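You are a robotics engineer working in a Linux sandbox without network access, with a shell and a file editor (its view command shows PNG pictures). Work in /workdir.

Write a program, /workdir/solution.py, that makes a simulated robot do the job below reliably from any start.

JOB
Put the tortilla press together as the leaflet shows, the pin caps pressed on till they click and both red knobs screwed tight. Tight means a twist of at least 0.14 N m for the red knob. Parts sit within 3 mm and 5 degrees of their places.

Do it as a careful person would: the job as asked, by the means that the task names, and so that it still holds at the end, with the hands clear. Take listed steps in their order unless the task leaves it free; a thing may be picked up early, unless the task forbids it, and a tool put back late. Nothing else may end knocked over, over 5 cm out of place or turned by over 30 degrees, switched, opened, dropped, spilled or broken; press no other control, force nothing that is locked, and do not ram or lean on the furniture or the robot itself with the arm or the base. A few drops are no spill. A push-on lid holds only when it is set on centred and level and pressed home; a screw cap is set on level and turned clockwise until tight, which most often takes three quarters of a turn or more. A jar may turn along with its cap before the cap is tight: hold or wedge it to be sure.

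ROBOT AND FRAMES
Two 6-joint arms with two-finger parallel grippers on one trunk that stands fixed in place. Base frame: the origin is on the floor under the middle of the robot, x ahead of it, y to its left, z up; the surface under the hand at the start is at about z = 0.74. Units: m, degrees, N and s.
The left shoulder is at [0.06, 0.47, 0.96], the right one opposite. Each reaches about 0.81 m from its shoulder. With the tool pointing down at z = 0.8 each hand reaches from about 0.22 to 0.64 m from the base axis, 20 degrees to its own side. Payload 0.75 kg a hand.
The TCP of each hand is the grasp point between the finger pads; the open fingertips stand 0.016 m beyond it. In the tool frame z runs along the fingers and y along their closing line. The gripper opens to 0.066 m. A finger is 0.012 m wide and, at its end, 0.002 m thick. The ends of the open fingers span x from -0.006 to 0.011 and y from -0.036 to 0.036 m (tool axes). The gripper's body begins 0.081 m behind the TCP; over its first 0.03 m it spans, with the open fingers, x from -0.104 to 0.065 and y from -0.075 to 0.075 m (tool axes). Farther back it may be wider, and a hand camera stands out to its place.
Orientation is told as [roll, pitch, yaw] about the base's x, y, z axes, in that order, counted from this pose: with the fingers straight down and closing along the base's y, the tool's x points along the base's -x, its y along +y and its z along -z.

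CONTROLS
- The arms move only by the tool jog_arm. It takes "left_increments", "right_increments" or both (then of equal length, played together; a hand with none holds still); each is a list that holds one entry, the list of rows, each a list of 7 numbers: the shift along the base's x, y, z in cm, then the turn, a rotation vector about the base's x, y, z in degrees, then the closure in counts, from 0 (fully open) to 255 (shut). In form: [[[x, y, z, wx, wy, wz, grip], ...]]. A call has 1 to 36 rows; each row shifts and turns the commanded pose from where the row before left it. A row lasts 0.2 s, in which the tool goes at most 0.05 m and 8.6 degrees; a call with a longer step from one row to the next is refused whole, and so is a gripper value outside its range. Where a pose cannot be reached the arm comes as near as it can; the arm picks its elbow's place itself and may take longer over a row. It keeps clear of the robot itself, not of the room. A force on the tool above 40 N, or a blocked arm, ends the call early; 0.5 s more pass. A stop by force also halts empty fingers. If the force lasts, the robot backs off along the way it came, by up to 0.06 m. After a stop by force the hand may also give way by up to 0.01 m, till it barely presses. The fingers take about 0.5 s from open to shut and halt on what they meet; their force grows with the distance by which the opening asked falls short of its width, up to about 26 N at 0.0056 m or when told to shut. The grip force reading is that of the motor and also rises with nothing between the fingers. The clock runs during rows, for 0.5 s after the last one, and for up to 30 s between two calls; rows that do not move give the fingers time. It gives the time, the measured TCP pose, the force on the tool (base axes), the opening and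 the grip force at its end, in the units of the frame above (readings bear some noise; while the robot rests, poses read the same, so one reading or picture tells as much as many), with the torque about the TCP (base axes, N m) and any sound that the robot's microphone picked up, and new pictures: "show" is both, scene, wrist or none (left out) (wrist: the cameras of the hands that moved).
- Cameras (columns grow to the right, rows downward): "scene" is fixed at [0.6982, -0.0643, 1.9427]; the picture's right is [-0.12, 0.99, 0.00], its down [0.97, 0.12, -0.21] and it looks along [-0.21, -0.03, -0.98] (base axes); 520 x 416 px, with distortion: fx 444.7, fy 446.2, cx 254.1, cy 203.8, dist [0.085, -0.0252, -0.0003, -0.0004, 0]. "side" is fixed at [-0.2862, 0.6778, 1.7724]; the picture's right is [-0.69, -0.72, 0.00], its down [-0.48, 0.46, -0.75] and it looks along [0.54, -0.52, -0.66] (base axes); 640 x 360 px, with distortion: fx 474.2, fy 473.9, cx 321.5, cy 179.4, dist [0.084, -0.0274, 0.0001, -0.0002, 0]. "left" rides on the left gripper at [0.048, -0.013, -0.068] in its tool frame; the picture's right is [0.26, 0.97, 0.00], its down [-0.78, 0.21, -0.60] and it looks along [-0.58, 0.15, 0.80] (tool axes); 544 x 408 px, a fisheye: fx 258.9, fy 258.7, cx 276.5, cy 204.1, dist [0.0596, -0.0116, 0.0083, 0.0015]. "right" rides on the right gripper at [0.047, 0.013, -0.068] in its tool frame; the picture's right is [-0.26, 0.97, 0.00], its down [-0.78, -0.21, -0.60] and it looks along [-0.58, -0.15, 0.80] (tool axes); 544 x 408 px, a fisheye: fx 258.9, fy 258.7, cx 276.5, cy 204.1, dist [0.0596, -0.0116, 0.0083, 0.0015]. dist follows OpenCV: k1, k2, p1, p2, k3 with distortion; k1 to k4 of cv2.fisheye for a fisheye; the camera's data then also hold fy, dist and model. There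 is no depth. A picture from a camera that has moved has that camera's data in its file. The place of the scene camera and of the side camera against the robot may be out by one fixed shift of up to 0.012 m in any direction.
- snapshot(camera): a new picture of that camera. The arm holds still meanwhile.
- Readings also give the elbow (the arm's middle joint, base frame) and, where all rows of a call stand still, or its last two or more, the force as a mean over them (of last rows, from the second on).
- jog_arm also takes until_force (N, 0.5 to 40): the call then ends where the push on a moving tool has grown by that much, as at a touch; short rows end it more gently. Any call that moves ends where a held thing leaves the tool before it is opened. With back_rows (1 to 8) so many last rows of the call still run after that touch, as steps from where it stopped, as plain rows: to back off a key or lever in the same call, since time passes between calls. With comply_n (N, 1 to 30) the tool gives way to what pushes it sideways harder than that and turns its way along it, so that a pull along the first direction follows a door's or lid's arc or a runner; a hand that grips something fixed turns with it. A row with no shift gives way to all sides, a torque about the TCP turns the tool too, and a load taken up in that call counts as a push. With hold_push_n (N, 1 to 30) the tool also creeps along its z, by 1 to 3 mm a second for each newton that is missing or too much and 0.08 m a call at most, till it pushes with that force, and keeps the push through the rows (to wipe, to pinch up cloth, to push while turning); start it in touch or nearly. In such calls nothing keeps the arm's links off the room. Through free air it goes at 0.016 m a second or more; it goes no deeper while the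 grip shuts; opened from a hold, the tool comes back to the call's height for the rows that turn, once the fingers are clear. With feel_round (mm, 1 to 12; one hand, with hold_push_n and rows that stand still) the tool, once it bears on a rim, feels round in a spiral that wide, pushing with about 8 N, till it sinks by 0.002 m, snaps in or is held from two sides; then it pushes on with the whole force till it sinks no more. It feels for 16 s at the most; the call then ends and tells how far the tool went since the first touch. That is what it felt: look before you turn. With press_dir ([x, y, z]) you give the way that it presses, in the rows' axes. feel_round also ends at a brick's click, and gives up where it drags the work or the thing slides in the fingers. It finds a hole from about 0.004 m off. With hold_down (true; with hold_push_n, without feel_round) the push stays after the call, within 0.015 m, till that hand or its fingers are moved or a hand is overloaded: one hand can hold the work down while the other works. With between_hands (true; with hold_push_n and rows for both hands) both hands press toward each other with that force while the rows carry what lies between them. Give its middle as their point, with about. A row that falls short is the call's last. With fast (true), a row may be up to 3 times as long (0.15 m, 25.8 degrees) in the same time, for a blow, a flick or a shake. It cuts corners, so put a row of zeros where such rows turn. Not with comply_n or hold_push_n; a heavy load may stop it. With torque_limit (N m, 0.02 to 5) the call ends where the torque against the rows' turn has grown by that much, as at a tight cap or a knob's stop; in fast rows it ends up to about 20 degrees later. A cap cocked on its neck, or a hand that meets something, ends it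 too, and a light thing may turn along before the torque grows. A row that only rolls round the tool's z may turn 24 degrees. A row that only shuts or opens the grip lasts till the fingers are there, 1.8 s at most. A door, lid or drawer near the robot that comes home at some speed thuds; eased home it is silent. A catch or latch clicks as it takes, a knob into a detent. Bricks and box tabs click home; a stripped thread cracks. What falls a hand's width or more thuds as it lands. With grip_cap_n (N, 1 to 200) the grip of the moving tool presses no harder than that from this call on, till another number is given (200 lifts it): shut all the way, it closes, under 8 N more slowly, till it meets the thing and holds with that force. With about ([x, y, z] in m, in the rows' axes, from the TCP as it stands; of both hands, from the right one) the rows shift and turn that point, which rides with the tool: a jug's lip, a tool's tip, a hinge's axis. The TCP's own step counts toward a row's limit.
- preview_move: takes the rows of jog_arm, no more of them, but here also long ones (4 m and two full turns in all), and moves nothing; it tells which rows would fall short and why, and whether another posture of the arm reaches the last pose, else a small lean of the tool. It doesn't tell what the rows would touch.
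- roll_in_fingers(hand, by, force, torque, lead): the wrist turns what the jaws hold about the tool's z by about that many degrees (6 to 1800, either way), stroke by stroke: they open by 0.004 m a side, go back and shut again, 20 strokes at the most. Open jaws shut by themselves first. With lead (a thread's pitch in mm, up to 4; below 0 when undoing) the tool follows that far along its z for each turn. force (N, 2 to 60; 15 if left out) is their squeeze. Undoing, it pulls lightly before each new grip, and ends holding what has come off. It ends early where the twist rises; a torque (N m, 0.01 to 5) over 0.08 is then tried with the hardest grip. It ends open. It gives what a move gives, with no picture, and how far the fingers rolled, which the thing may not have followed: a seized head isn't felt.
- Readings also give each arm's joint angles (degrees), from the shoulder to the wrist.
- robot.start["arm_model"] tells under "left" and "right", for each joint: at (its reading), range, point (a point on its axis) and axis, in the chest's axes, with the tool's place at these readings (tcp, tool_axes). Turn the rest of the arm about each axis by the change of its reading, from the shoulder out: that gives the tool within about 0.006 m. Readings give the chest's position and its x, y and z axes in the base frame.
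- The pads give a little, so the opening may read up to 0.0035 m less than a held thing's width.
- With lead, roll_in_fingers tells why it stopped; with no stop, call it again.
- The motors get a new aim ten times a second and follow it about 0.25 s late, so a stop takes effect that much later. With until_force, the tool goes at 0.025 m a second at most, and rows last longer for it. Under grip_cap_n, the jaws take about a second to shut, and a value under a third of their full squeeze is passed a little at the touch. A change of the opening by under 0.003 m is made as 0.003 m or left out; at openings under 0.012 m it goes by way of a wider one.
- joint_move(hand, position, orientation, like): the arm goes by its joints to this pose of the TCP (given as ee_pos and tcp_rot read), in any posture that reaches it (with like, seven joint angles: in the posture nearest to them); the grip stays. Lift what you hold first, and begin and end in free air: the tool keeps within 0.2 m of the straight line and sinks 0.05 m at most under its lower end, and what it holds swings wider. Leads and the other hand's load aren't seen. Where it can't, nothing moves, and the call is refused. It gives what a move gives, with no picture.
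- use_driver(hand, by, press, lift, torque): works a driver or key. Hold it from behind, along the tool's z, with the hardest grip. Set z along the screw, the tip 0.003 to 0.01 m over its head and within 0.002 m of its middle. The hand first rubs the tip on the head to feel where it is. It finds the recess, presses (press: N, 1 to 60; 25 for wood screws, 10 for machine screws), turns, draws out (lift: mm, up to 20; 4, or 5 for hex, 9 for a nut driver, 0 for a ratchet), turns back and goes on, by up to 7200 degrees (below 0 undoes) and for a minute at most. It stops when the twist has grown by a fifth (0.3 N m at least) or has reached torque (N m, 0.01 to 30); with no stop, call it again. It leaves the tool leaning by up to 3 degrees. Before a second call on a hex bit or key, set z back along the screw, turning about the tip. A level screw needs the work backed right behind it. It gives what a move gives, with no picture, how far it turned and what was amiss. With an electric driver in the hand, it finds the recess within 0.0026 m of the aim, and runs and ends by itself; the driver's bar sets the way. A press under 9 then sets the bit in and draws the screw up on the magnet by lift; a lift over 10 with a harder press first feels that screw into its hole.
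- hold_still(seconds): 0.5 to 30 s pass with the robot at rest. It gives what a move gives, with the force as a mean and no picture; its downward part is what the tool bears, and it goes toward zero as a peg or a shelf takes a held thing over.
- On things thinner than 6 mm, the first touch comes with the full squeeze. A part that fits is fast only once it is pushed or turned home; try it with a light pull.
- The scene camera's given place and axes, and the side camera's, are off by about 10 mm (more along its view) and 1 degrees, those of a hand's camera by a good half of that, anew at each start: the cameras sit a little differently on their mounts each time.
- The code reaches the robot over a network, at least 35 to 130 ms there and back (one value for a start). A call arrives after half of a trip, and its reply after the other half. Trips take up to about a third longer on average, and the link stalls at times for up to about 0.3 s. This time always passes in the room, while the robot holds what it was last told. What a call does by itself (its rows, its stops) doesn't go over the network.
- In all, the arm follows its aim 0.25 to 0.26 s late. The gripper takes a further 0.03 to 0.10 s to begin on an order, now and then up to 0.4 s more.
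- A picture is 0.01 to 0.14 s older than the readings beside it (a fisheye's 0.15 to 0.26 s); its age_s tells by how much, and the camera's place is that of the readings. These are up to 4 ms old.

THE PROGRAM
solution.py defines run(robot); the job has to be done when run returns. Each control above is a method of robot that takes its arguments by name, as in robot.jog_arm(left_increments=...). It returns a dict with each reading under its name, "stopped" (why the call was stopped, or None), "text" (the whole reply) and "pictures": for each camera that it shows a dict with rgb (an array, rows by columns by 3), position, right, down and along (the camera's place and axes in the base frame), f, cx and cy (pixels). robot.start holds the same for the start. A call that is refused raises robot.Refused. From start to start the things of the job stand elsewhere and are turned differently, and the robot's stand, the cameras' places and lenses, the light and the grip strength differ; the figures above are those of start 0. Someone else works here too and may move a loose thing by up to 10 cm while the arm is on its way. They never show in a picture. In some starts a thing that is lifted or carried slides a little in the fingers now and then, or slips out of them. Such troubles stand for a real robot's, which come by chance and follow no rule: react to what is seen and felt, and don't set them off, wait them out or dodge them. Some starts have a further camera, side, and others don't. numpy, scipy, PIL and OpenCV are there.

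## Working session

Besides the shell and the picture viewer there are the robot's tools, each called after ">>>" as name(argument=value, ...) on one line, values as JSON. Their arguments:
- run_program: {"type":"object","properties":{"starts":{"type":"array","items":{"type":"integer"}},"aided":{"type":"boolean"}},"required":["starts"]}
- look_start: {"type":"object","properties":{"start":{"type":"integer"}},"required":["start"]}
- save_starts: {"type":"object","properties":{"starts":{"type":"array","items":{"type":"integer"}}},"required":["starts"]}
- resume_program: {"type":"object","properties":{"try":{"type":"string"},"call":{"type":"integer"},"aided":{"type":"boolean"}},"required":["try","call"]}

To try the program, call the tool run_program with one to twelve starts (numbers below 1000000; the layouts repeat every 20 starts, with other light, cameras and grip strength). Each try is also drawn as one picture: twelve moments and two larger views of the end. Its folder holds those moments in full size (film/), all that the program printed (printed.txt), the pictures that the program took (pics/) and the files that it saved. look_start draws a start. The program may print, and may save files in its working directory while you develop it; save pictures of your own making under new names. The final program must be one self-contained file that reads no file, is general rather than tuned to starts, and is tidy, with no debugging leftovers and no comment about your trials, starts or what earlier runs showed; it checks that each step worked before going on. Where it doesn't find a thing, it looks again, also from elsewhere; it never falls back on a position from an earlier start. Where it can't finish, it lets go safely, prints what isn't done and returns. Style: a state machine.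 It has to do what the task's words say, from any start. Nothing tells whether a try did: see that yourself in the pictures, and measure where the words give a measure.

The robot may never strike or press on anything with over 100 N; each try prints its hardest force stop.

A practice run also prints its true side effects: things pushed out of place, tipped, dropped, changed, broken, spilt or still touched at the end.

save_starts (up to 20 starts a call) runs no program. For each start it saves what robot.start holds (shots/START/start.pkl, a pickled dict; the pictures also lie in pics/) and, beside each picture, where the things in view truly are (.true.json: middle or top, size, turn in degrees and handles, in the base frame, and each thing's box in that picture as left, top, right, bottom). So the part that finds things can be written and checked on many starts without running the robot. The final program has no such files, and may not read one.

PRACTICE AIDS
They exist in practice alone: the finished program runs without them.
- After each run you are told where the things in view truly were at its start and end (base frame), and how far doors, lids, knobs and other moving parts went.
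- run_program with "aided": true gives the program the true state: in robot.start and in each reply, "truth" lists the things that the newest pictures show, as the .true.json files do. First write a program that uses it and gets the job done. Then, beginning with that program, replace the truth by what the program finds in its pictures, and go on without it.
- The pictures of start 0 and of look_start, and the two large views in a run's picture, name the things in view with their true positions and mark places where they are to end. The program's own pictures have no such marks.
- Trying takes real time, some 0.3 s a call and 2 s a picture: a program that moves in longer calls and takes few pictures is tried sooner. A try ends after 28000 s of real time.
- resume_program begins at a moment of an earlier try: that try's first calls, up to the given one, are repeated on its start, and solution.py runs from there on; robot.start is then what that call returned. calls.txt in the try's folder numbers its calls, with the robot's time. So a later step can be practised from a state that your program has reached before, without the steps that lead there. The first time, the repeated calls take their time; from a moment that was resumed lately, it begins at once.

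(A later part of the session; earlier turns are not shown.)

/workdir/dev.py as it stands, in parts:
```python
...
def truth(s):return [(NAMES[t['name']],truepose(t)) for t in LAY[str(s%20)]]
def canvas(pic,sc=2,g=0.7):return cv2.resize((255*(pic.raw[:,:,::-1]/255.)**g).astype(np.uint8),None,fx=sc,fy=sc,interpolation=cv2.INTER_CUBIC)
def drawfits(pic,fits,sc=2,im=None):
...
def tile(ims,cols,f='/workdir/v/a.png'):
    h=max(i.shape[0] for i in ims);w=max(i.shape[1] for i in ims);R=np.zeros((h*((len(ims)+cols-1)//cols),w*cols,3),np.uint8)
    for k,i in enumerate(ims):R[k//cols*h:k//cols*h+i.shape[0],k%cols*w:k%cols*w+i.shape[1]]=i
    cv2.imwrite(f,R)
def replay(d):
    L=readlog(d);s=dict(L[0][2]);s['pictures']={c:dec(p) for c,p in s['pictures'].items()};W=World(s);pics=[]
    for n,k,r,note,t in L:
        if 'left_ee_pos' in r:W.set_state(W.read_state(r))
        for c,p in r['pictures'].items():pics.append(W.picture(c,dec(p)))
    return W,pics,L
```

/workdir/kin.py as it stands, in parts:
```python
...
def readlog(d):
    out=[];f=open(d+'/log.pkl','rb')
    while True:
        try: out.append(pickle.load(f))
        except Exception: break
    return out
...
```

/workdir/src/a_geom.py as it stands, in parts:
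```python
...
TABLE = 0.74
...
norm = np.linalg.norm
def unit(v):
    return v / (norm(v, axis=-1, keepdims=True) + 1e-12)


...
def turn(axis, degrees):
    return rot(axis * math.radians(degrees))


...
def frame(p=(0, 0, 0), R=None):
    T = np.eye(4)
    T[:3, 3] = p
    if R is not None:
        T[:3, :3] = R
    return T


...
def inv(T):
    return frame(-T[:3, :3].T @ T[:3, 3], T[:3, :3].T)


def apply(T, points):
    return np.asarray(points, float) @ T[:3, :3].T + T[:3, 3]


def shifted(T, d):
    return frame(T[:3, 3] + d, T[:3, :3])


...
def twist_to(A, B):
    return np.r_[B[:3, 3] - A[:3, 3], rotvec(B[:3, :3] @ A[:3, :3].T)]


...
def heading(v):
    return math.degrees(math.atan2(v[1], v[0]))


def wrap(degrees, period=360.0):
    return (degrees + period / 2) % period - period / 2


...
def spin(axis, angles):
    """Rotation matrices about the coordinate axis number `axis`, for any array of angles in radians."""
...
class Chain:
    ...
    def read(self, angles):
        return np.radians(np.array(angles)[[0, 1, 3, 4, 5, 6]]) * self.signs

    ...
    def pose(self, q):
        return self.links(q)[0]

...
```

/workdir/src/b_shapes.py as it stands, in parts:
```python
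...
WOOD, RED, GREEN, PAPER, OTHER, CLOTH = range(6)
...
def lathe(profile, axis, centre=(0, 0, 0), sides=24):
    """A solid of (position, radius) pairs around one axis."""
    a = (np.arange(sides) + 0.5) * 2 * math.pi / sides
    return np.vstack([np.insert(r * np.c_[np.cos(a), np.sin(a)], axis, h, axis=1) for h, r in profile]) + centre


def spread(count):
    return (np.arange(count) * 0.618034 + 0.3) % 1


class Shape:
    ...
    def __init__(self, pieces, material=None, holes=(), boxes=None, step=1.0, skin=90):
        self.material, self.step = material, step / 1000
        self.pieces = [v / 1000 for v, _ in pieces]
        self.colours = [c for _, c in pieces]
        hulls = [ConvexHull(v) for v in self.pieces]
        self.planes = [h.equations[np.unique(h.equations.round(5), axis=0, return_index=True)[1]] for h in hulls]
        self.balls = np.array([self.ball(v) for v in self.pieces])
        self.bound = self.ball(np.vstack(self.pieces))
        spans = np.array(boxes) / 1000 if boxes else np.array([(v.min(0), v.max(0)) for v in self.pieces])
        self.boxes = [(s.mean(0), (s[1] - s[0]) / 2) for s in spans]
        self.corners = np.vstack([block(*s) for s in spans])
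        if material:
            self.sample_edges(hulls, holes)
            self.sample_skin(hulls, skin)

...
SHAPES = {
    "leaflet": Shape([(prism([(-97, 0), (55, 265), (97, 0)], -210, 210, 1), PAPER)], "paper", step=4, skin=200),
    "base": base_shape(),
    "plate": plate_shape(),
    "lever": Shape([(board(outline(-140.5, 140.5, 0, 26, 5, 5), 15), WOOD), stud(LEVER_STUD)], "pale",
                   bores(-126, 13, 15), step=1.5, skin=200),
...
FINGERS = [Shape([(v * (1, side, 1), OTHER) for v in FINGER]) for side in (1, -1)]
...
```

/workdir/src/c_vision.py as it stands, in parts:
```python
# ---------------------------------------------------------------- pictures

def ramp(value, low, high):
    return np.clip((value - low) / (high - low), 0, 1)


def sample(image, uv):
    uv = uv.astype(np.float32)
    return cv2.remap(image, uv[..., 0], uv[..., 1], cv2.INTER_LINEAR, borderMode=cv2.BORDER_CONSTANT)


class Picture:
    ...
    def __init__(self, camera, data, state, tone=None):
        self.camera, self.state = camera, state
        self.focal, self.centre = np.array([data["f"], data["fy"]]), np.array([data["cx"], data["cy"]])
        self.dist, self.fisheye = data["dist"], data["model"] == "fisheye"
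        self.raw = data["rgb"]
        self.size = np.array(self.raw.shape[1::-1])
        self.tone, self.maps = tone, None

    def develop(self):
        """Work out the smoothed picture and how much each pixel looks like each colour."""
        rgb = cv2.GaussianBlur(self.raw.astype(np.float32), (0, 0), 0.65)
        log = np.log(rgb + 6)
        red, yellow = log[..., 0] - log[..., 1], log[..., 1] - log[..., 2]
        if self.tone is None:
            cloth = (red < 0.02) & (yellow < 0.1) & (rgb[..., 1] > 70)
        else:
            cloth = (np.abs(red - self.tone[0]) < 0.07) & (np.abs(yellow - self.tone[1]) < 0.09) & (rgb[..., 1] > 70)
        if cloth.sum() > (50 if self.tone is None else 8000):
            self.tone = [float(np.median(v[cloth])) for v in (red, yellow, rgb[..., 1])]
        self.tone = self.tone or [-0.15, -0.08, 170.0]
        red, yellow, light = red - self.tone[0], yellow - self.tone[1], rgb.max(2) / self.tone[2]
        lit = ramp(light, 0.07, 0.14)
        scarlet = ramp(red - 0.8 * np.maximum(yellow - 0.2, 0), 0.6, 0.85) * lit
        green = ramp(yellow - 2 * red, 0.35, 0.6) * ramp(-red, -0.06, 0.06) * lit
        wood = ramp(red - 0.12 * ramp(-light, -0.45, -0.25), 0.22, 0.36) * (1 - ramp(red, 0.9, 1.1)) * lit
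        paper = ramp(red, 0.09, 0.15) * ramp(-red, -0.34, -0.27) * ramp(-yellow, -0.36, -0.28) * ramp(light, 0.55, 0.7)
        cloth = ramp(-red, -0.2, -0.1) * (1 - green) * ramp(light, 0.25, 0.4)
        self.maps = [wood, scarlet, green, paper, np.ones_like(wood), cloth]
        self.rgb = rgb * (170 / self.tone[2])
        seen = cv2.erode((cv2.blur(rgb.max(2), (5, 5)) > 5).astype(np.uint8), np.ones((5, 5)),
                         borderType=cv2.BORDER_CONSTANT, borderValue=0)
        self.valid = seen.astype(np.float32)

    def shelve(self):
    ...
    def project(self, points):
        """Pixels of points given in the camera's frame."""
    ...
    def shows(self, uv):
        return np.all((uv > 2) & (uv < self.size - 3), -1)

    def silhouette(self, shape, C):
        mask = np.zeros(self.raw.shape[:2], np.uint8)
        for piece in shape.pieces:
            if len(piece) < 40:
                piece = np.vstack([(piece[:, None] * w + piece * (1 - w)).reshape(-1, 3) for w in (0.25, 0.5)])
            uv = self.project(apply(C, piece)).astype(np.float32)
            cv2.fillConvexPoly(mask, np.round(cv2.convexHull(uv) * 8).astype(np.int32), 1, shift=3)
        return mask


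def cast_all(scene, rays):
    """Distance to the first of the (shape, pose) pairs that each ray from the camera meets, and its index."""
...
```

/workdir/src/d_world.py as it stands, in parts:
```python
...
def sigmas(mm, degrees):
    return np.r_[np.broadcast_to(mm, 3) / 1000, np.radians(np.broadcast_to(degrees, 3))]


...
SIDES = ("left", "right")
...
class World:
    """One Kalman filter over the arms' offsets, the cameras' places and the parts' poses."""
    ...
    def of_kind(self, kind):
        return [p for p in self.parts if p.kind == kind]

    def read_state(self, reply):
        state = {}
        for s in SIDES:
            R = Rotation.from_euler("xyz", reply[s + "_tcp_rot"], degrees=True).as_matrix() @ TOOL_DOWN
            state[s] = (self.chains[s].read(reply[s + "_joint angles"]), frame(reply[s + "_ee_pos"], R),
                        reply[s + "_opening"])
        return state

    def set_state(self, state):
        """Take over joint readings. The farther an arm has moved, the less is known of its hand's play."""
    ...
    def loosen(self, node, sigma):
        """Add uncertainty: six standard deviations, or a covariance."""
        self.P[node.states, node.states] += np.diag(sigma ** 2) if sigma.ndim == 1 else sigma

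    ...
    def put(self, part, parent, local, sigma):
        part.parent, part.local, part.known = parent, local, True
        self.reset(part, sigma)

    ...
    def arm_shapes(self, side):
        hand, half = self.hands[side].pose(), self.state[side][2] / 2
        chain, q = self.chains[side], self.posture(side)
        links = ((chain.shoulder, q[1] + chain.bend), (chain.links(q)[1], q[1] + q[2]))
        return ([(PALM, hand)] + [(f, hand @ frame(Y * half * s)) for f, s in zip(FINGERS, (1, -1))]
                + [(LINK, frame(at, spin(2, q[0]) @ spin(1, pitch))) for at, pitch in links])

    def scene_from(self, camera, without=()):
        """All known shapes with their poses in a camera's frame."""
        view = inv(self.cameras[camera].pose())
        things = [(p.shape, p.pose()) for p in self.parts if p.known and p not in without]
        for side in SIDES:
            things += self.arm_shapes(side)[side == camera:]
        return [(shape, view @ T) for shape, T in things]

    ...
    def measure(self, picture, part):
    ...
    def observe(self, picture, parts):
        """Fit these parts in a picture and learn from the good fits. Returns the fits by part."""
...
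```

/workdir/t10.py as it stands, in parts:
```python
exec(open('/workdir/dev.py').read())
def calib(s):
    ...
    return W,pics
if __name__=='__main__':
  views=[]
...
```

```bash
cd /workdir
cat > src/e_search.py <<'E'
# ---------------------------------------------------------------- finding parts

def lying(height, axis, degrees):
    return frame((0, 0, height / 1000), turn(axis, degrees))


RESTS = {kind: [np.eye(4)] for kind in SHAPES}
RESTS["cap"] = [lying(11, X, 0), lying(9, Y, 90), lying(9, Y, -90)]
RESTS["pin"] = [lying(10.6, Y, 3.8)]
RESTS["knob"] += [lying(14, Y, 105), lying(36, Y, 180)]
RESTS["lever"] += [lying(15, X, 90), lying(15, X, -90)]
for name in ("tall", "short"):
    RESTS[name] += [lying(10, X, 90), lying(15, Y, 90)]
PIN_PLACES = [frame((-0.046, y, 0.021)) for y in (0.028, -0.028)]
TABLE_AREA = (0.15, 0.88, -0.62, 0.6)


class View:
    """What speaks for and against a part of each colour at each pixel, leaving out what is explained already."""

    def __init__(self, world, picture):
        world.set_state(picture.state)
        self.picture, self.eye = picture, world.cameras[picture.camera].pose()
        self.known = picture.valid.copy()
        for side in SIDES:
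            for shape, T in world.arm_shapes(side):
                if side != picture.camera or shape in FINGERS:
                    self.known *= 1 - self.cover(shape, T)
        maps = picture.maps
        self.against = np.maximum.reduce([maps[CLOTH]] + [0.5 * m for m in maps[:OTHER]])
        self.claims = [m.copy() for m in maps[:OTHER]]
        for part in world.parts:
            if part.known:
                self.explain(part.shape, part.pose())

    def cover(self, shape, T):
        return cv2.dilate(self.picture.silhouette(shape, inv(self.eye) @ T), np.ones((5, 5)))

    def explain(self, shape, T):
        free = 1 - self.cover(shape, T)
        self.against = self.against * free
        for colour in range(OTHER) if PAPER in shape.colours else set(shape.colours) - {OTHER}:
            self.claims[colour] *= free

    def votes(self, colour):
        claim = self.claims[colour]
        return (claim - self.against * (1 - claim)) * self.known


def evidence(views, shape, rest, spots, count=None):
    """For each (x, y, z, yaw): the area that the shape would explain in all views, less what speaks against it,
    the area that is judged at all, and the area that it would cover."""
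    spin_z = spin(2, spots[:, 3]).astype(np.float32).swapaxes(1, 2)
    points = apply(rest, shape.skin[:count]).astype(np.float32) @ spin_z + spots[:, None, :3].astype(np.float32)
    areas = (shape.skin_area[:count] @ rest[:3, :3].T).astype(np.float32) @ spin_z
    colours, total = shape.skin_colour[:count], np.zeros((3, len(spots)))
    for view in views:
        eye = view.eye.astype(np.float32)
        sight = points - eye[:3, 3]
        facing = np.maximum(-np.einsum("nmk,nmk->nm", areas, sight), 0) / np.sqrt(np.einsum("nmk,nmk->nm", sight, sight))
        uv = view.picture.project(sight @ eye[:3, :3])
        for colour in set(colours) - {OTHER}:
            mine = colours == colour
            votes = sample(view.maps[colour], uv[:, mine])
            total[0] += np.sum(votes * facing[:, mine], 1)
            total[1] += np.sum(np.abs(votes) * facing[:, mine], 1)
        total[2] += facing.sum(1) / len(views)
    return total


def search(views, shape, rests, area, floor, rng):
    """The pose of a shape at rest within (x0, x1, y0, y1) that explains the most: (pose, score, purity, views)."""
    for view in views:
        view.maps = {c: view.votes(c) for c in set(shape.colours) - {OTHER}}
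    size = min(max(shape.bound[3] / 8, 0.005), 0.015)
    grid = np.stack(np.meshgrid(np.arange(*area[:2], size), np.arange(*area[2:], size)), -1)
    best, colour = (None, 0.0, 0.0, 0.0), shape.colours[0]
    for rest in rests:
        middle = apply(rest, np.median(shape.skin[shape.skin_colour == colour], 0))
        rest = shifted(rest, -middle * (1, 1, 0))
        seeds = np.dstack([grid, floor(grid) + middle[2]])
        votes = sum(sample(v.maps[colour], v.picture.project(apply(inv(v.eye), seeds))) for v in views)
        seeds = seeds[votes > min(0.6, 0.4 * votes.max() + 0.1)] - Z * middle[2]
        if not len(seeds):
            continue
        turns = int(np.clip(9000 / len(seeds), 3, 24))
        spots = np.c_[np.repeat(seeds, turns, 0), spread(turns * len(seeds)) * 2 * math.pi][rng.permutation(turns * len(seeds))[:12000]]
        spots = spots[np.argsort(-evidence(views, shape, rest, spots, 24)[0])[:60]]
        spots = np.vstack([spots + (0, 0, 0, k * math.pi / 2) for k in range(4)])
        for scale in (1.0, 0.6, 0.35, 0.2, 0.0):
            score, judged, covered = evidence(views, shape, rest, spots)
            top = np.argsort(-score)[:16]
            if scale:
                noise = rng.normal(size=(240, 4)) * (size, size, 0, min(0.5, 2 * size / shape.bound[3])) * scale
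                spots = np.vstack([spots[top], np.repeat(spots[top], 15, 0) + noise])
        k = top[0]
        if score[k] > best[1]:
            best = (frame(spots[k, :3], spin(2, spots[k, 3])) @ rest, score[k], score[k] / judged[k], judged[k] / covered[k])
    return best


def hole_darkness(picture, shape, C, scene):
    """How much darker than their surroundings the shape's holes look, summed over those in view."""
    total = 0.0
    for centre, normal, radius, _ in shape.holes:
        ring = unit(lathe([(0, 1)], int(np.argmax(np.abs(normal))), sides=8))
        points = apply(C, (centre + np.vstack([ring * 0.4, ring * 1.3]) * radius) / 1000)
        far, uv = norm(points, axis=1), picture.project(points)
        facing = -unit(points[0]) @ C[:3, :3] @ normal
        pixels = picture.focal[0] * radius / 1000 / far[0] * facing
        if pixels > 2 and picture.shows(uv).all() and (cast_all(scene, unit(points))[0] > far - 0.003).all():
            light = sample(picture.rgb, uv[None])[0].max(1) + 10
            total += min(pixels / 5, 1) * (1 - light[:8].mean() / np.median(light[8:]))
    return total


class Finder:
    """Finds parts in a set of pictures and enters them in the world."""

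    def __init__(self, world, pictures):
        self.world, self.pictures, self.now = world, pictures, world.state
        self.renew()

    def renew(self):
        self.views = [View(self.world, p) for p in self.pictures]
        self.world.set_state(self.now)

    def floor(self, xy):
        """Height of what a loose part would rest on."""
        height = np.full(xy.shape[:-1], TABLE)
        for part in self.world.of_kind("base") + self.world.of_kind("plate"):
            if part.known and self.on_top:
                T, (centre, half) = part.pose(), part.shape.boxes[0]
                half = np.array([0.13, *half[1:]]) if part.kind == "base" else half
                over = np.all(np.abs((xy - T[:2, 3]) @ T[:2, :2]) < half[:2], -1)
                height = np.where(over, np.maximum(height, T[2, 3] + centre[2] + half[2]), height)
        return height

    def candidate(self, kind, area=TABLE_AREA, fallen=False):
        self.on_top = fallen and kind not in ("base", "plate")
        T, score, purity, seen = search(self.views, SHAPES[kind], RESTS[kind][:None if fallen else 1], area,
                                        self.floor, self.world.rng)
        return (T, score) if purity > 0.6 and seen > 0.45 else (None, 0.0)

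    def judge(self, part):
        """How well the part, as it stands in the world, agrees with all the pictures."""
        world, total = self.world, 0.0
        for picture in self.pictures:
            world.set_state(picture.state)
            edges = world.measure(picture, part)
            if edges:
                total += np.sum((edges.good - 0.5) * edges.seen * np.where(edges.strong, 1, 0.5))
                total += 60 * hole_darkness(picture, part.shape, edges.pose, world.scene_from(picture.camera, [part]))
        return total

    def enter(self, part, T, turns=(0,)):
        """Put a part where it was found, turned the likeliest of the given ways, and refine its pose."""
        world = self.world
        sigma = sigmas((3, 3, 0.4), (0.3, 0.3, float(np.clip(0.5 / part.shape.bound[3], 3, 10))))
        middle = frame(apply(T, part.shape.skin.mean(0)) * (1, 1, 0) if part.kind != "plate" else T[:3, 3])
        options = [middle @ frame(R=turn(Z, a)) @ inv(middle) @ T for a in turns]
        scores = []
        for option in options * (len(options) > 1):
            world.put(part, None, option, sigma)
            scores.append(self.judge(part))
        ranked = np.sort(scores)
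        part.certainty = ranked[-1] - ranked[-2] if scores else np.inf
        world.put(part, None, options[int(np.argmax(scores)) if scores else 0], sigma)
        self.refine([part])
        for view in self.views:
            view.explain(part.shape, part.pose())

    def refine(self, parts):
        for picture in self.pictures:
            self.world.set_state(picture.state)
            self.world.observe(picture, parts)
        self.world.set_state(self.now)


E
python3 - <<'E'
s=open('/workdir/src/b_shapes.py').read()
s=s.replace("self.material, self.step = material, step / 1000","self.material, self.holes, self.step = material, holes, step / 1000")
open('/workdir/src/b_shapes.py','w').write(s)
s=open('/workdir/src/c_vision.py').read()
s=s.replace('''self.focal, self.centre = np.array([data["f"], data["fy"]]), np.array([data["cx"], data["cy"]])''','''self.focal, self.centre = np.float32([[data["f"], data["fy"]], [data["cx"], data["cy"]]])''')
s=s.replace('''            uv = self.project(apply(C, piece)).astype(np.float32)
''','''            uv = self.project(apply(C, piece)).astype(np.float32)
            if not np.all(np.abs(uv - self.size / 2) < self.size * 0.62, 1).any():
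                continue
''')
open('/workdir/src/c_vision.py','w').write(s)
E
cat > t12.py <<'E'
exec(open('/workdir/dev.py').read())
def err(W,s):
    o=[];TT=truth(s)
    for p in W.parts:
        if p.kind=='leaflet':o.append('leaf %s %.0f'%(p.pose()[:2,3],heading(p.pose()[:3,0])));continue
        if not p.known:o.append(p.kind+' MISSING');continue
        T=min([T for k,T in TT if k==p.kind],key=lambda T:norm(T[:3,3]-p.pose()[:3,3]));t=twist_to(T,p.pose())
        a=wrap(heading(p.pose()[:3,0])-heading(T[:3,0]),{'base':180,'tall':180,'short':180,'knob':1,'rest':180}.get(p.kind,360))
        o.append('%s %.0f,%.0f,%.0f'%(p.kind,t[0]*1e3,t[1]*1e3,a)+('(%d)'%p.certainty if getattr(p,'certainty',np.inf)<1e9 else ''))
    return ' | '.join(o)
def survey(s):
    W,pics,L=replay(f'runs/010_start{s}');t0=time.time()
    pics=pics[len(L[0][2]['pictures']):];scene=[p for p in pics if p.camera=='scene'];K=lambda k:W.of_kind(k)
    F=Finder(W,scene);T,sc=F.candidate('base',(0.2,0.75,-0.35,0.3));base=K('base')[0]
    W.put(base,None,T,sigmas((20,20,.3),(.1,.1,4)))
    T,sc=F.candidate('leaflet',(0.6,0.95,-0.4,0.4))
    if T is not None:W.put(K('leaflet')[0],None,T,sigmas((15,15,.3),(.1,.1,4)))
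    F=Finder(W,pics);F.refine([base]);K('leaflet')[0].known=False;F.renew();t1=time.time()
    for k,turns in(('leaflet',(0,)),('plate',(0,90,180,270)),('lever',(0,180)),('rest',(0,))):
        T,sc=F.candidate(k)
        if T is not None:F.enter(K(k)[0],T,turns)
    F.renew()
    for ks in(('pin',),('tall','short'),('knob',),('cap',)):
        for _ in range(2*len(ks)):
            if ks[0]=='pin':
                RESTS['pin']=[lying(21,X,0)]
            (T,sc),k=max([(F.candidate(k),k) for k in ks],key=lambda c:c[0][1]);free=[p for p in K(k) if not p.known]
            if T is not None and free:F.enter(free[0],T,{'tall':(0,45,90,135),'short':(0,45,90,135),'cap':(0,90,180,270)}.get(k,(0,)))
    print(s,'%.1f %.1f'%(t1-t0,time.time()-t1),err(W,s));return W,pics
if __name__=='__main__':
  for s in map(int,sys.argv[1:]):
    W,pics=survey(s)
  ims=[]
  for p in pics:
    W.set_state(p.state);ims.append(drawfits(p,W.observe(p,W.parts),0.9))
  tile(ims[:12],4)
E
export OMP_NUM_THREADS=1; python3 t12.py 25 26 27 30 33 36 39 23; python3 - <<'E'
exec(open('/workdir/dev.py').read())
for s in (23,25,26,27,30):
    L=readlog(f'/workdir/runs/010_start{s}');W=World(dict(L[0][2]))
    print(s,*[np.degrees(W.read_state(r)['left'][0]-note['left']).round(1) for n,k,r,note,t in L if note])
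E
```

```text
25 0.5 8.8 leaf [0.8  0.01] -1 | base 2,-2,-0 | plate 0,-3,-0(470) | lever MISSING | rest 3,-4,-1 | tall 5,-5,-0(102) | tall 1,-4,1(250) | short 0,-2,-1(176) | short -2,-1,0(54) | pin 3,-4,33 | pin 7,-2,-0 | knob 2,-4,-0 | knob -2,-3,0 | cap -2,-1,-19(18) | cap -1,-1,-1(12)
26 0.6 8.5 leaf [ 0.83 -0.07] -1 | base 3,5,1 | plate 8,6,0(316) | lever MISSING | rest -0,4,1 | tall 3,7,3(256) | tall MISSING | short 4,6,-1(164) | short 10,5,0(54) | pin 1,6,1 | pin 4,5,-45 | knob 2,5,-0 | knob 7,4,0 | cap 6,3,4(24) | cap 7,3,3(23)
27 0.5 7.9 leaf [ 0.82 -0.05] -1 | base 8,7,1 | plate 13,5,1(226) | lever 3,9,-179(16) | rest 2,6,1 | tall 4,6,1(288) | tall 6,4,0(227) | short 11,5,-1(122) | short 9,5,1(159) | pin 3,6,1 | pin 3,6,1 | knob 4,5,-0 | knob 10,5,-0 | cap 11,3,-0(3) | cap 10,4,-0(1)
30 0.6 8.5 leaf [ 0.81 -0.  ] -3 | base 4,6,1 | plate 9,7,0(271) | lever 3,8,0(85) | rest 1,8,0 | tall 1,8,1(265) | tall 5,5,-1(64) | short 6,7,0(197) | short 4,5,-1(155) | pin 4,6,53 | pin 3,7,-45 | knob 7,7,-0 | knob 2,6,0 | cap 7,5,1(31) | cap 6,6,1(10)
33 0.5 7.3 leaf [ 0.8  -0.08] -0 | base -5,1,0 | plate -2,1,-0(327) | lever -6,2,-180(65) | rest -8,2,0 | tall -7,2,1(265) | tall -6,1,1(84) | short -5,1,0(170) | short -5,-0,1(116) | pin -7,2,-0 | pin -6,2,-0 | knob -5,-1,0 | knob -6,1,-0 | cap -4,0,1(71) | cap -4,0,1(1)
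36 0.5 7.8 leaf [ 0.78 -0.08] -1 | base -3,-3,-1 | plate -2,-4,-0(274) | lever -3,-3,-0(41) | rest -1,1,0 | tall -3,-3,0(161) | tall MISSING | short -4,-3,-0(196) | short -3,-3,-2(147) | pin -2,-3,0 | pin -1,-2,0 | knob -2,-3,0 | knob -4,-3,0 | cap -4,-3,-2(33) | cap -5,-3,-8(11)
39 0.5 8.5 leaf [ 0.82 -0.1 ] -0 | base 1,1,0 | plate 1,-1,0(255) | lever MISSING | rest 1,1,-0 | tall 1,1,0(68) | tall -0,1,0(2) | short 1,-0,0(144) | short 2,1,2(117) | pin 2,1,-0 | pin 1,1,-0 | knob 1,1,0 | knob -1,-1,-0 | cap -1,0,1(19) | cap -1,-0,-2(16)
23 0.5 8.9 leaf [ 0.82 -0.16] -4 | base 2,3,1 | plate 5,2,0(350) | lever MISSING | rest -3,4,1 | tall -1,3,0(285) | tall 1,2,-6(65) | short 2,1,-0(221) | short 6,2,0(66) | pin -2,3,1 | pin -2,3,1 | knob -1,2,0 | knob 4,1,0 | cap 4,1,0(35) | cap 4,-0,-1(16)
23 [ 0.3  1.  -0.2 -0.5  0.5  0.1] [-0.2  0.2  0.6  0.3  0.3 -0.2] [-0.3  0.3  0.9  0.4 -0.3 -0.1] [ 0.3  1.6  0.3 -0.2 -0.1  0.3] [-0.2  1.4 -0.  -0.   0.6 -0.2] [-0.4  1.2 -0.2  0.4 -0.  -0.3] [-0.1  0.1  0.8  0.2  0.2  0. ]
25 [ 0.1  0.7  0.2 -0.1  0.  -0.3] [-0.1  0.4  0.7  0.2  0.5 -0.3] [-0.1  0.5  0.6  0.3  0.2 -0.5] [ 0.3  1.8 -0.  -0.3 -0.   0.4] [-0.2  1.4  0.1 -0.1  0.3 -0.3] [-0.4  1.  -0.1  0.1 -0.2 -0.3] [-0.1  0.3  0.6  0.3  0.4 -0.3]
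26 [ 0.2  0.8  0.  -0.2  0.3 -0. ] [-0.   0.4  0.6  0.2  0.3  0. ] [-0.3  0.3  0.9  0.6  0.1 -0.3] [ 0.2  2.  -0.1 -0.4  0.3  0.2] [-0.1  1.3  0.2 -0.4  0.2  0.2] [-0.2  1.2 -0.4  0.1  0.  -0. ] [-0.   0.3  0.4  0.1  0.2 -0. ]
27 [ 0.1  0.7  0.1 -0.1  0.3 -0.3] [-0.1  0.   1.3  0.1  0.2  0. ] [-0.3  0.8 -0.1  0.5  0.3 -0.6] [ 0.   1.7  0.1 -0.2 -0.5  0.2] [-0.5  1.4 -0.2 -0.1  0.7 -0.2] [ 0.1  1.2 -0.1  0.2 -0.4  0.2] [-0.1  0.   1.   0.2  0.2 -0.2]
30 [ 0.3  0.7  0.3 -0.5  0.1 -0.1] [-0.1  0.3  0.4  0.2  0.6 -0.2] [-0.1  0.4  0.5  0.2  0.2 -0.1] [ 0.2  1.6  0.4 -0.3 -0.2  0.2] [-0.3  1.6 -0.1 -0.   0.5 -0.7] [-0.2  1.2  0.   0.2 -0.2 -0.3] [-0.1  0.1  0.9  0.1  0.2 -0. ]
```

View /workdir/v/a.png

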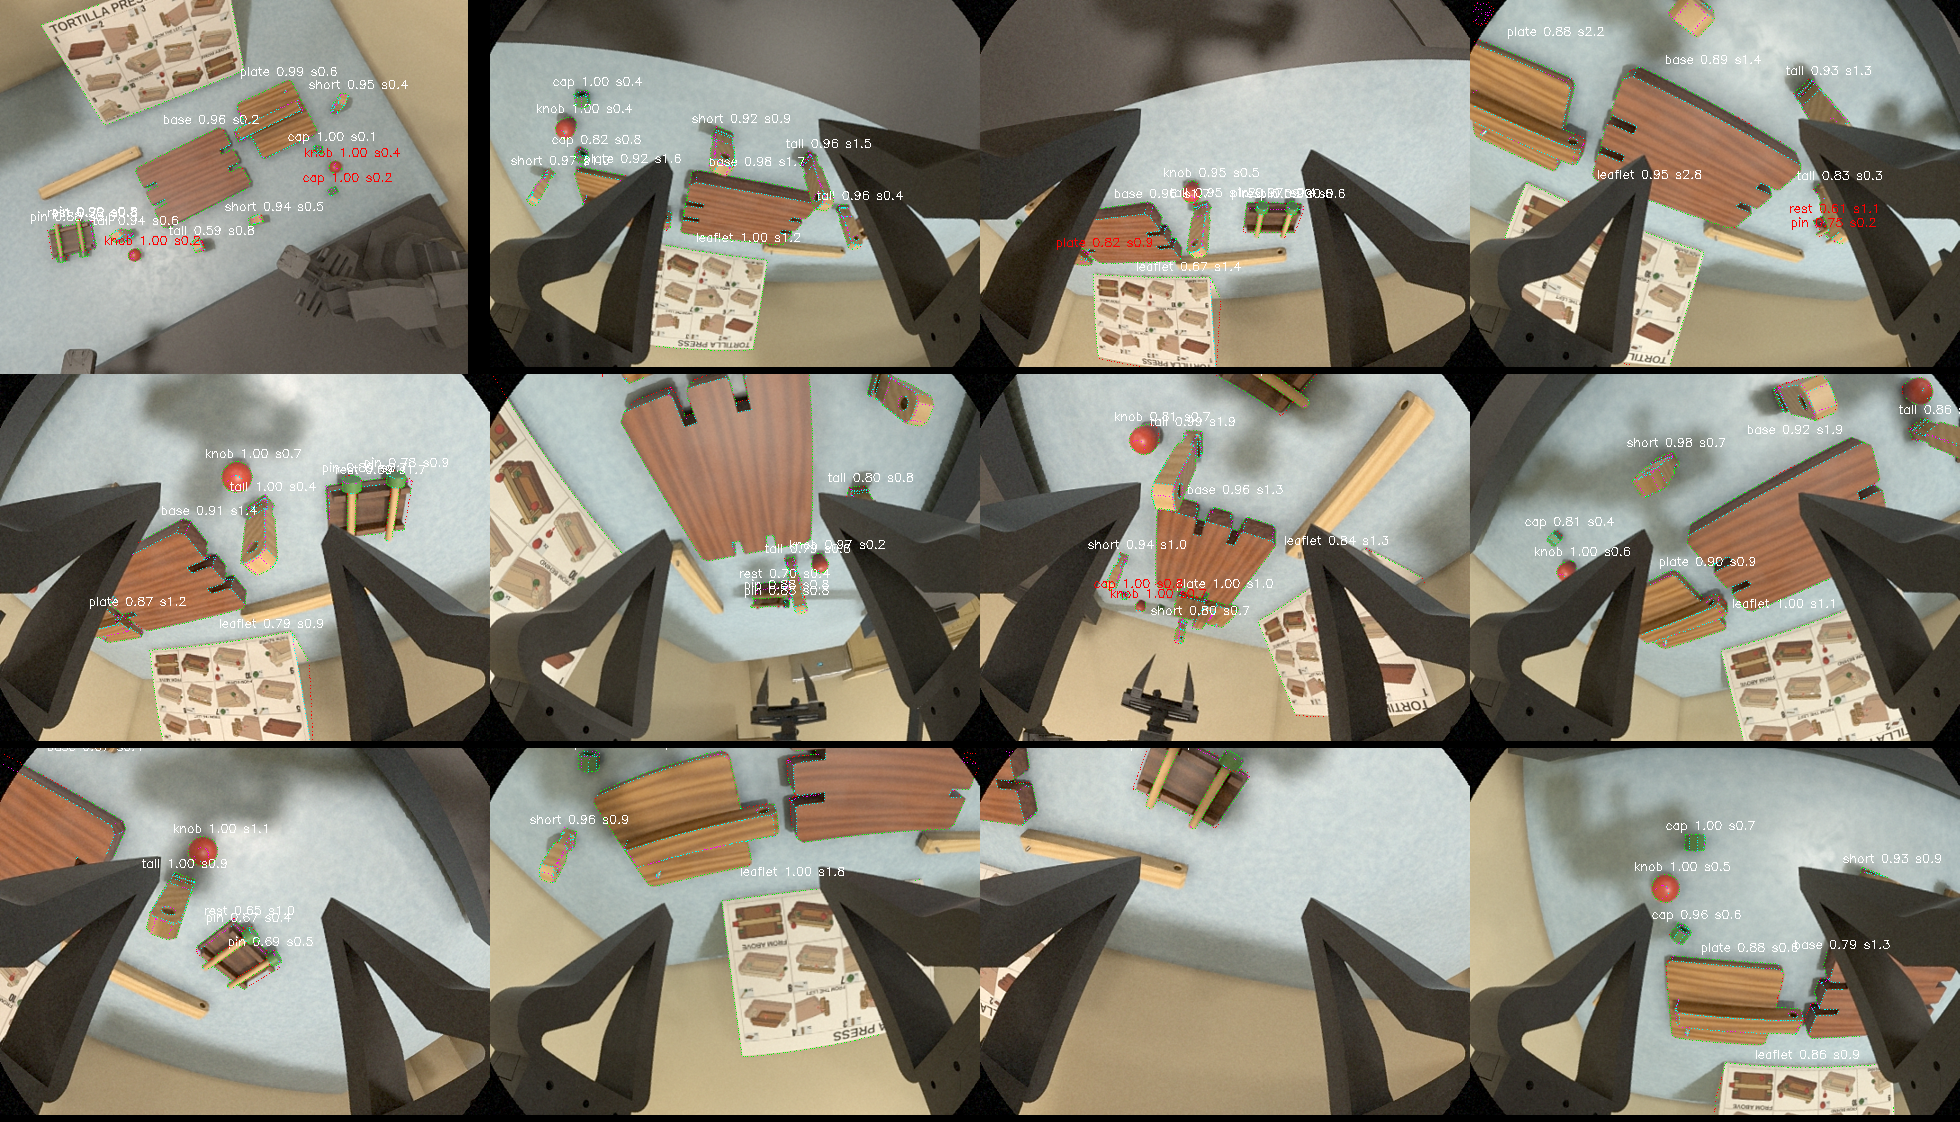

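```bash
cd /workdir; cat > t13.py <<'E'
exec(open('/workdir/t12.py').read().split("if __name__")[0])
ims=[]
for s,k in((23,'lever'),(26,'tall'),(36,'tall'),(33,'lever')):
    W,pics=survey(s)
    if k=='lever':W.of_kind(k)[0].known=False
    F=Finder(W,pics);F.on_top=False
    T,*r=search(F.views,SHAPES[k],RESTS[k][:1],TABLE_AREA,F.floor,W.rng);print(T[:3,3],heading(T[:3,0]),r)
    for kk,T in truth(s):
        if kk==k:
            T=T.copy();T[:2,3]+=W.of_kind('base')[0].pose()[:2,3]-dict(truth(s))['base'][:2,3]
            print(T[:3,3],evidence(F.views,SHAPES[k],np.eye(4),np.array([[*T[:3,3],math.radians(heading(T[:3,0]))]])).ravel()*1e3)
    for i in(0,3,8,9):
        v=F.views[i];w=v.votes(WOOD);im=canvas(v.picture,1);im[...,1]=np.where(w>0,im[...,1]*(1-w)+255*w,im[...,1]);im[...,0]=np.where(w<0,im[...,0]*(1+w)-255*w,im[...,0]);ims.append(cv2.resize(im,(400,300),interpolation=cv2.INTER_AREA))
tile(ims,4)
E
export OMP_NUM_THREADS=1; python3 t13.py | cut -c1-150
```

```text
23 0.5 8.8 leaf [ 0.82 -0.16] -4 | base 2,3,1 | plate 5,2,0(350) | lever MISSING | rest -3,4,1 | tall -1,3,0(285) | tall 1,2,-6(65) | short 2,1,-0(221
[0.63 0.14 0.74] -90.30818271357518 [np.float64(0.021899723080423428), np.float64(0.5323215438360662), np.float64(4.767811108011033)]
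[0.63 0.14 0.74] [21.57 41.12  8.61]
26 0.6 8.5 leaf [ 0.83 -0.07] -1 | base 3,5,1 | plate 8,6,0(316) | lever MISSING | rest -0,4,1 | tall 3,7,3(256) | tall MISSING | short 4,6,-1(164) | 
[ 0.64 -0.05  0.74] 46.42492056465985 [np.float64(0.005322648690707865), np.float64(0.7936596224625769), np.float64(2.2912721160844702)]
[0.6  0.01 0.74] [0.   0.   2.98]
[ 0.64 -0.05  0.74] [4.42 7.15 3.2 ]
36 0.6 7.9 leaf [ 0.78 -0.08] -1 | base -3,-3,-1 | plate -2,-4,-0(274) | lever -3,-3,-0(41) | rest -1,1,0 | tall -3,-3,0(161) | tall MISSING | short -
[ 0.38 -0.05  0.74] 151.84861170783446 [np.float64(0.005368778825868503), np.float64(0.7857236323686907), np.float64(2.398974999715426)]
[ 0.38 -0.05  0.74] [4.96 6.81 2.88]
[0.39 0.05 0.74] [0.   0.   2.61]
33 0.5 7.5 leaf [ 0.8  -0.08] -0 | base -5,1,0 | plate -2,1,-0(327) | lever -6,2,-180(65) | rest -8,2,0 | tall -7,2,1(265) | tall -6,1,1(84) | short -
[0.71 0.25 0.74] -8.093759574764345 [np.float64(0.025076287646584206), np.float64(0.662471738868892), np.float64(5.036259591449447)]
[0.7  0.25 0.74] [22.45 35.96  7.39]
```

View /workdir/v/a.png

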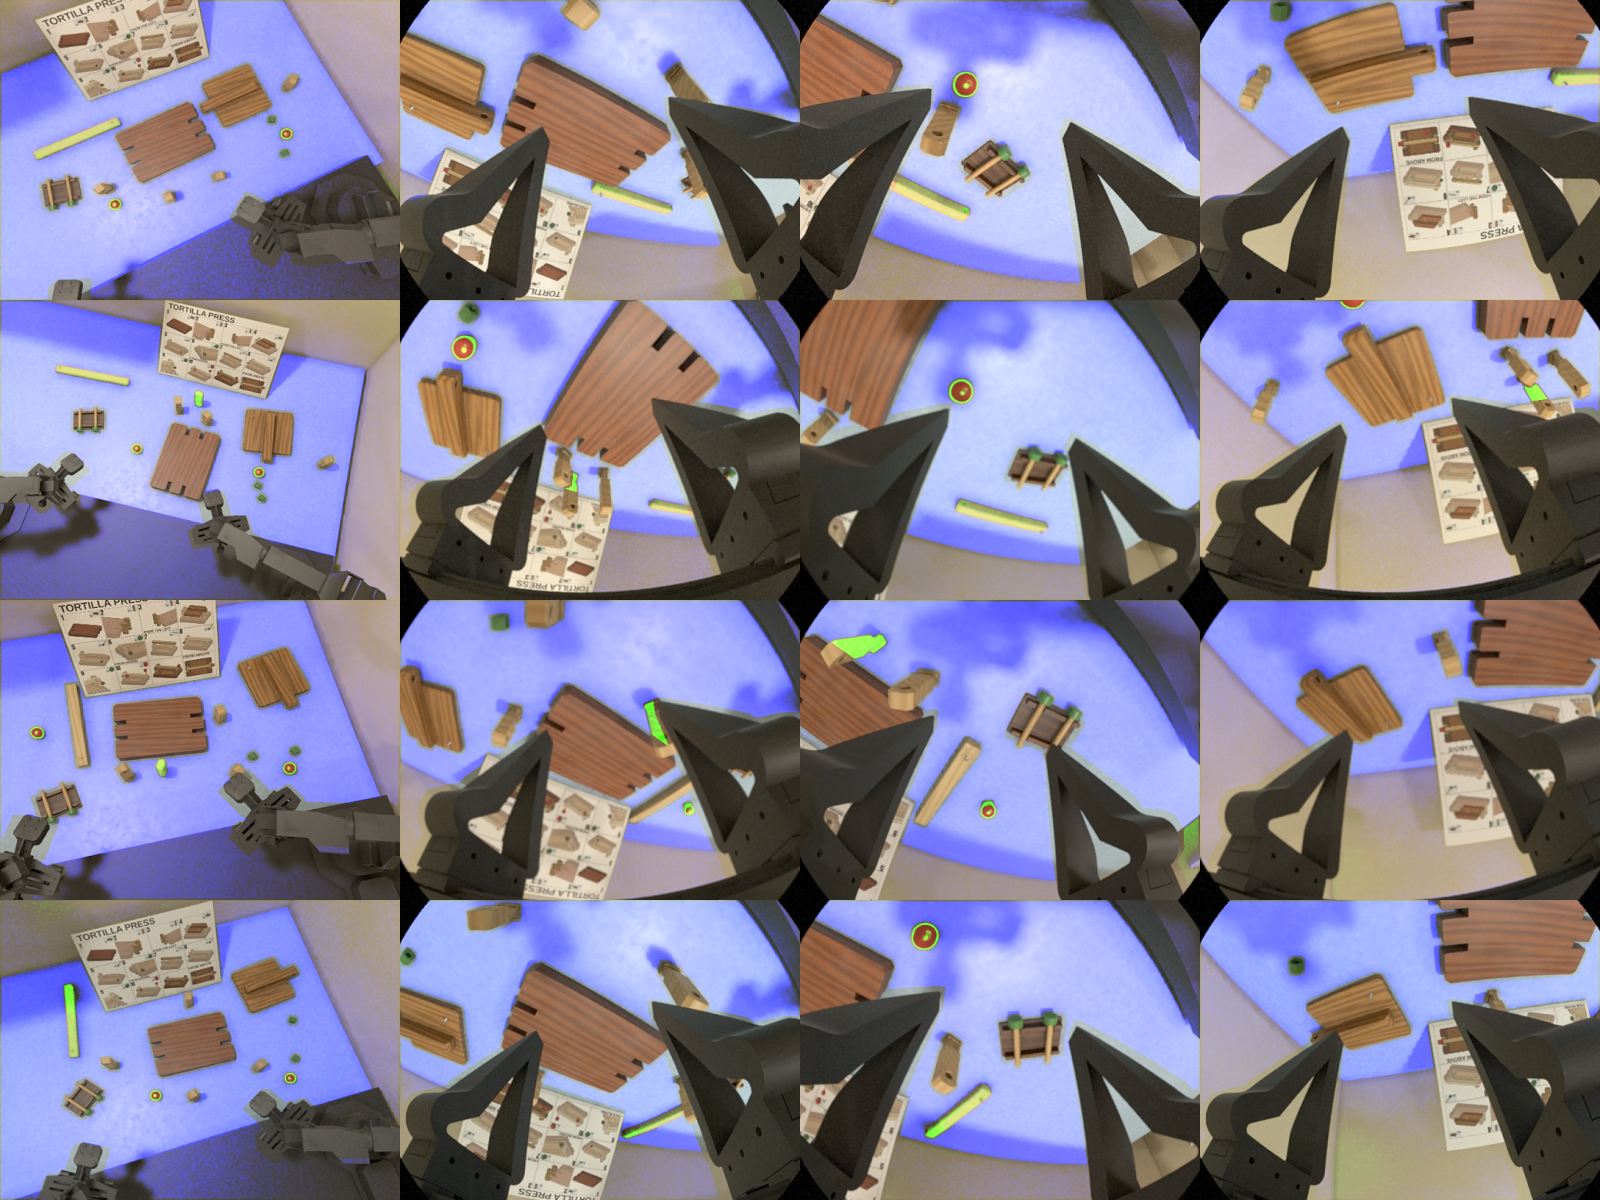

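```bash
cd /workdir; python3 - <<'E'
s=open('/workdir/src/c_vision.py').read()
s=s.replace("wood = ramp(red - 0.12 * ramp(-light, -0.45, -0.25), 0.22, 0.36) *","warmth = red + 0.3 * np.minimum(yellow, red) - 0.14 * ramp(-light, -0.45, -0.25)\n        wood = ramp(warmth, 0.24, 0.37) *")
s=s.replace('''        seen = cv2.erode((cv2.blur(rgb.max(2), (5, 5)) > 5).astype(np.uint8), np.ones((5, 5)),
                         borderType=cv2.BORDER_CONSTANT, borderValue=0)
        self.valid = seen.astype(np.float32)
''','''        self.valid = np.zeros_like(wood)
        self.valid[2:-2, 2:-2] = 1
        if self.fisheye:
            rows, columns = np.indices(wood.shape)
            self.valid *= np.hypot(columns - self.centre[0], rows - self.centre[1]) < 0.525 * self.size[0]
''')
s=s.replace('''        return np.all((uv > 2) & (uv < self.size - 3), -1)''','''        inside = np.all((uv > 2) & (uv < self.size - 3), -1)
        return inside & (norm(uv - self.centre, axis=-1) < 0.52 * self.size[0]) if self.fisheye else inside''')
s=s.replace("paper = ramp(red, 0.09, 0.15) * ramp(-red, -0.34, -0.27) * ramp(-yellow, -0.36, -0.28)","paper = ramp(red, 0.09, 0.15) * ramp(-red, -0.34, -0.27) * ramp(-yellow, -0.33, -0.26)")
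open('/workdir/src/c_vision.py','w').write(s)
E
cat > t13.py <<'E'
exec(open('/workdir/t12.py').read().split("if __name__")[0])
ims=[]
for s in (23,25,26,27,30,33,36,39):
    W,pics,L=replay(f'runs/010_start{s}');pics=pics[len(L[0][2]['pictures']):]
    for k,T in truth(s):
        if k in('base','plate'):W.put(W.of_kind(k)[0],None,T,sigmas(.5,.2))
    for p in pics:W.set_state(p.state);W.observe(p,W.parts)
    p=pics[0];y,x=np.meshgrid(np.arange(0.8,-0.8,-1/300),np.arange(1.1,0,-1/300))
    im=sample(p.raw,p.project(apply(inv(W.cameras['scene'].pose()),np.dstack([x,y,x*0+TABLE]))))[:,:,::-1].copy()
    for v in(0.15,0.93):im[int((1.1-v)*300),::3]=(0,0,255)
    for v in(-0.62,0.6):im[::3,int((0.8-v)*300)]=(0,0,255)
    ims.append(im)
    p=pics[1];d=p.raw.max(2).astype(np.float32);r,c=np.indices(d.shape);R=np.hypot(c-p.centre[0],r-p.centre[1]);print(s,p.size,p.focal,p.centre,[int(np.percentile(d[(R>a)&(R<a+4)&(r>100)|(R>a)&(R<a+4)],80)) for a in range(276,312,4)])
tile(ims,4)
E
export OMP_NUM_THREADS=1; python3 t13.py | cut -c1-150
```

```text
23 [544 408] [258.9 258.7] [276.5 204.1] [153, 149, 71, 68, 67, 67, 66, 66, 64]
25 [544 408] [258.9 258.7] [276.5 204.1] [123, 102, 95, 60, 58, 58, 57, 56, 55]
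26 [544 408] [258.9 258.7] [276.5 204.1] [174, 167, 160, 82, 80, 79, 78, 77, 73]
27 [544 408] [258.9 258.7] [276.5 204.1] [119, 70, 63, 62, 63, 61, 60, 59, 58]
30 [544 408] [258.9 258.7] [276.5 204.1] [144, 65, 63, 62, 62, 62, 61, 59, 52]
33 [544 408] [258.9 258.7] [276.5 204.1] [149, 142, 137, 139, 125, 71, 70, 69, 68]
36 [544 408] [258.9 258.7] [276.5 204.1] [143, 128, 121, 119, 117, 116, 115, 112, 100]
39 [544 408] [258.9 258.7] [276.5 204.1] [141, 136, 134, 133, 132, 130, 126, 108, 54]
```

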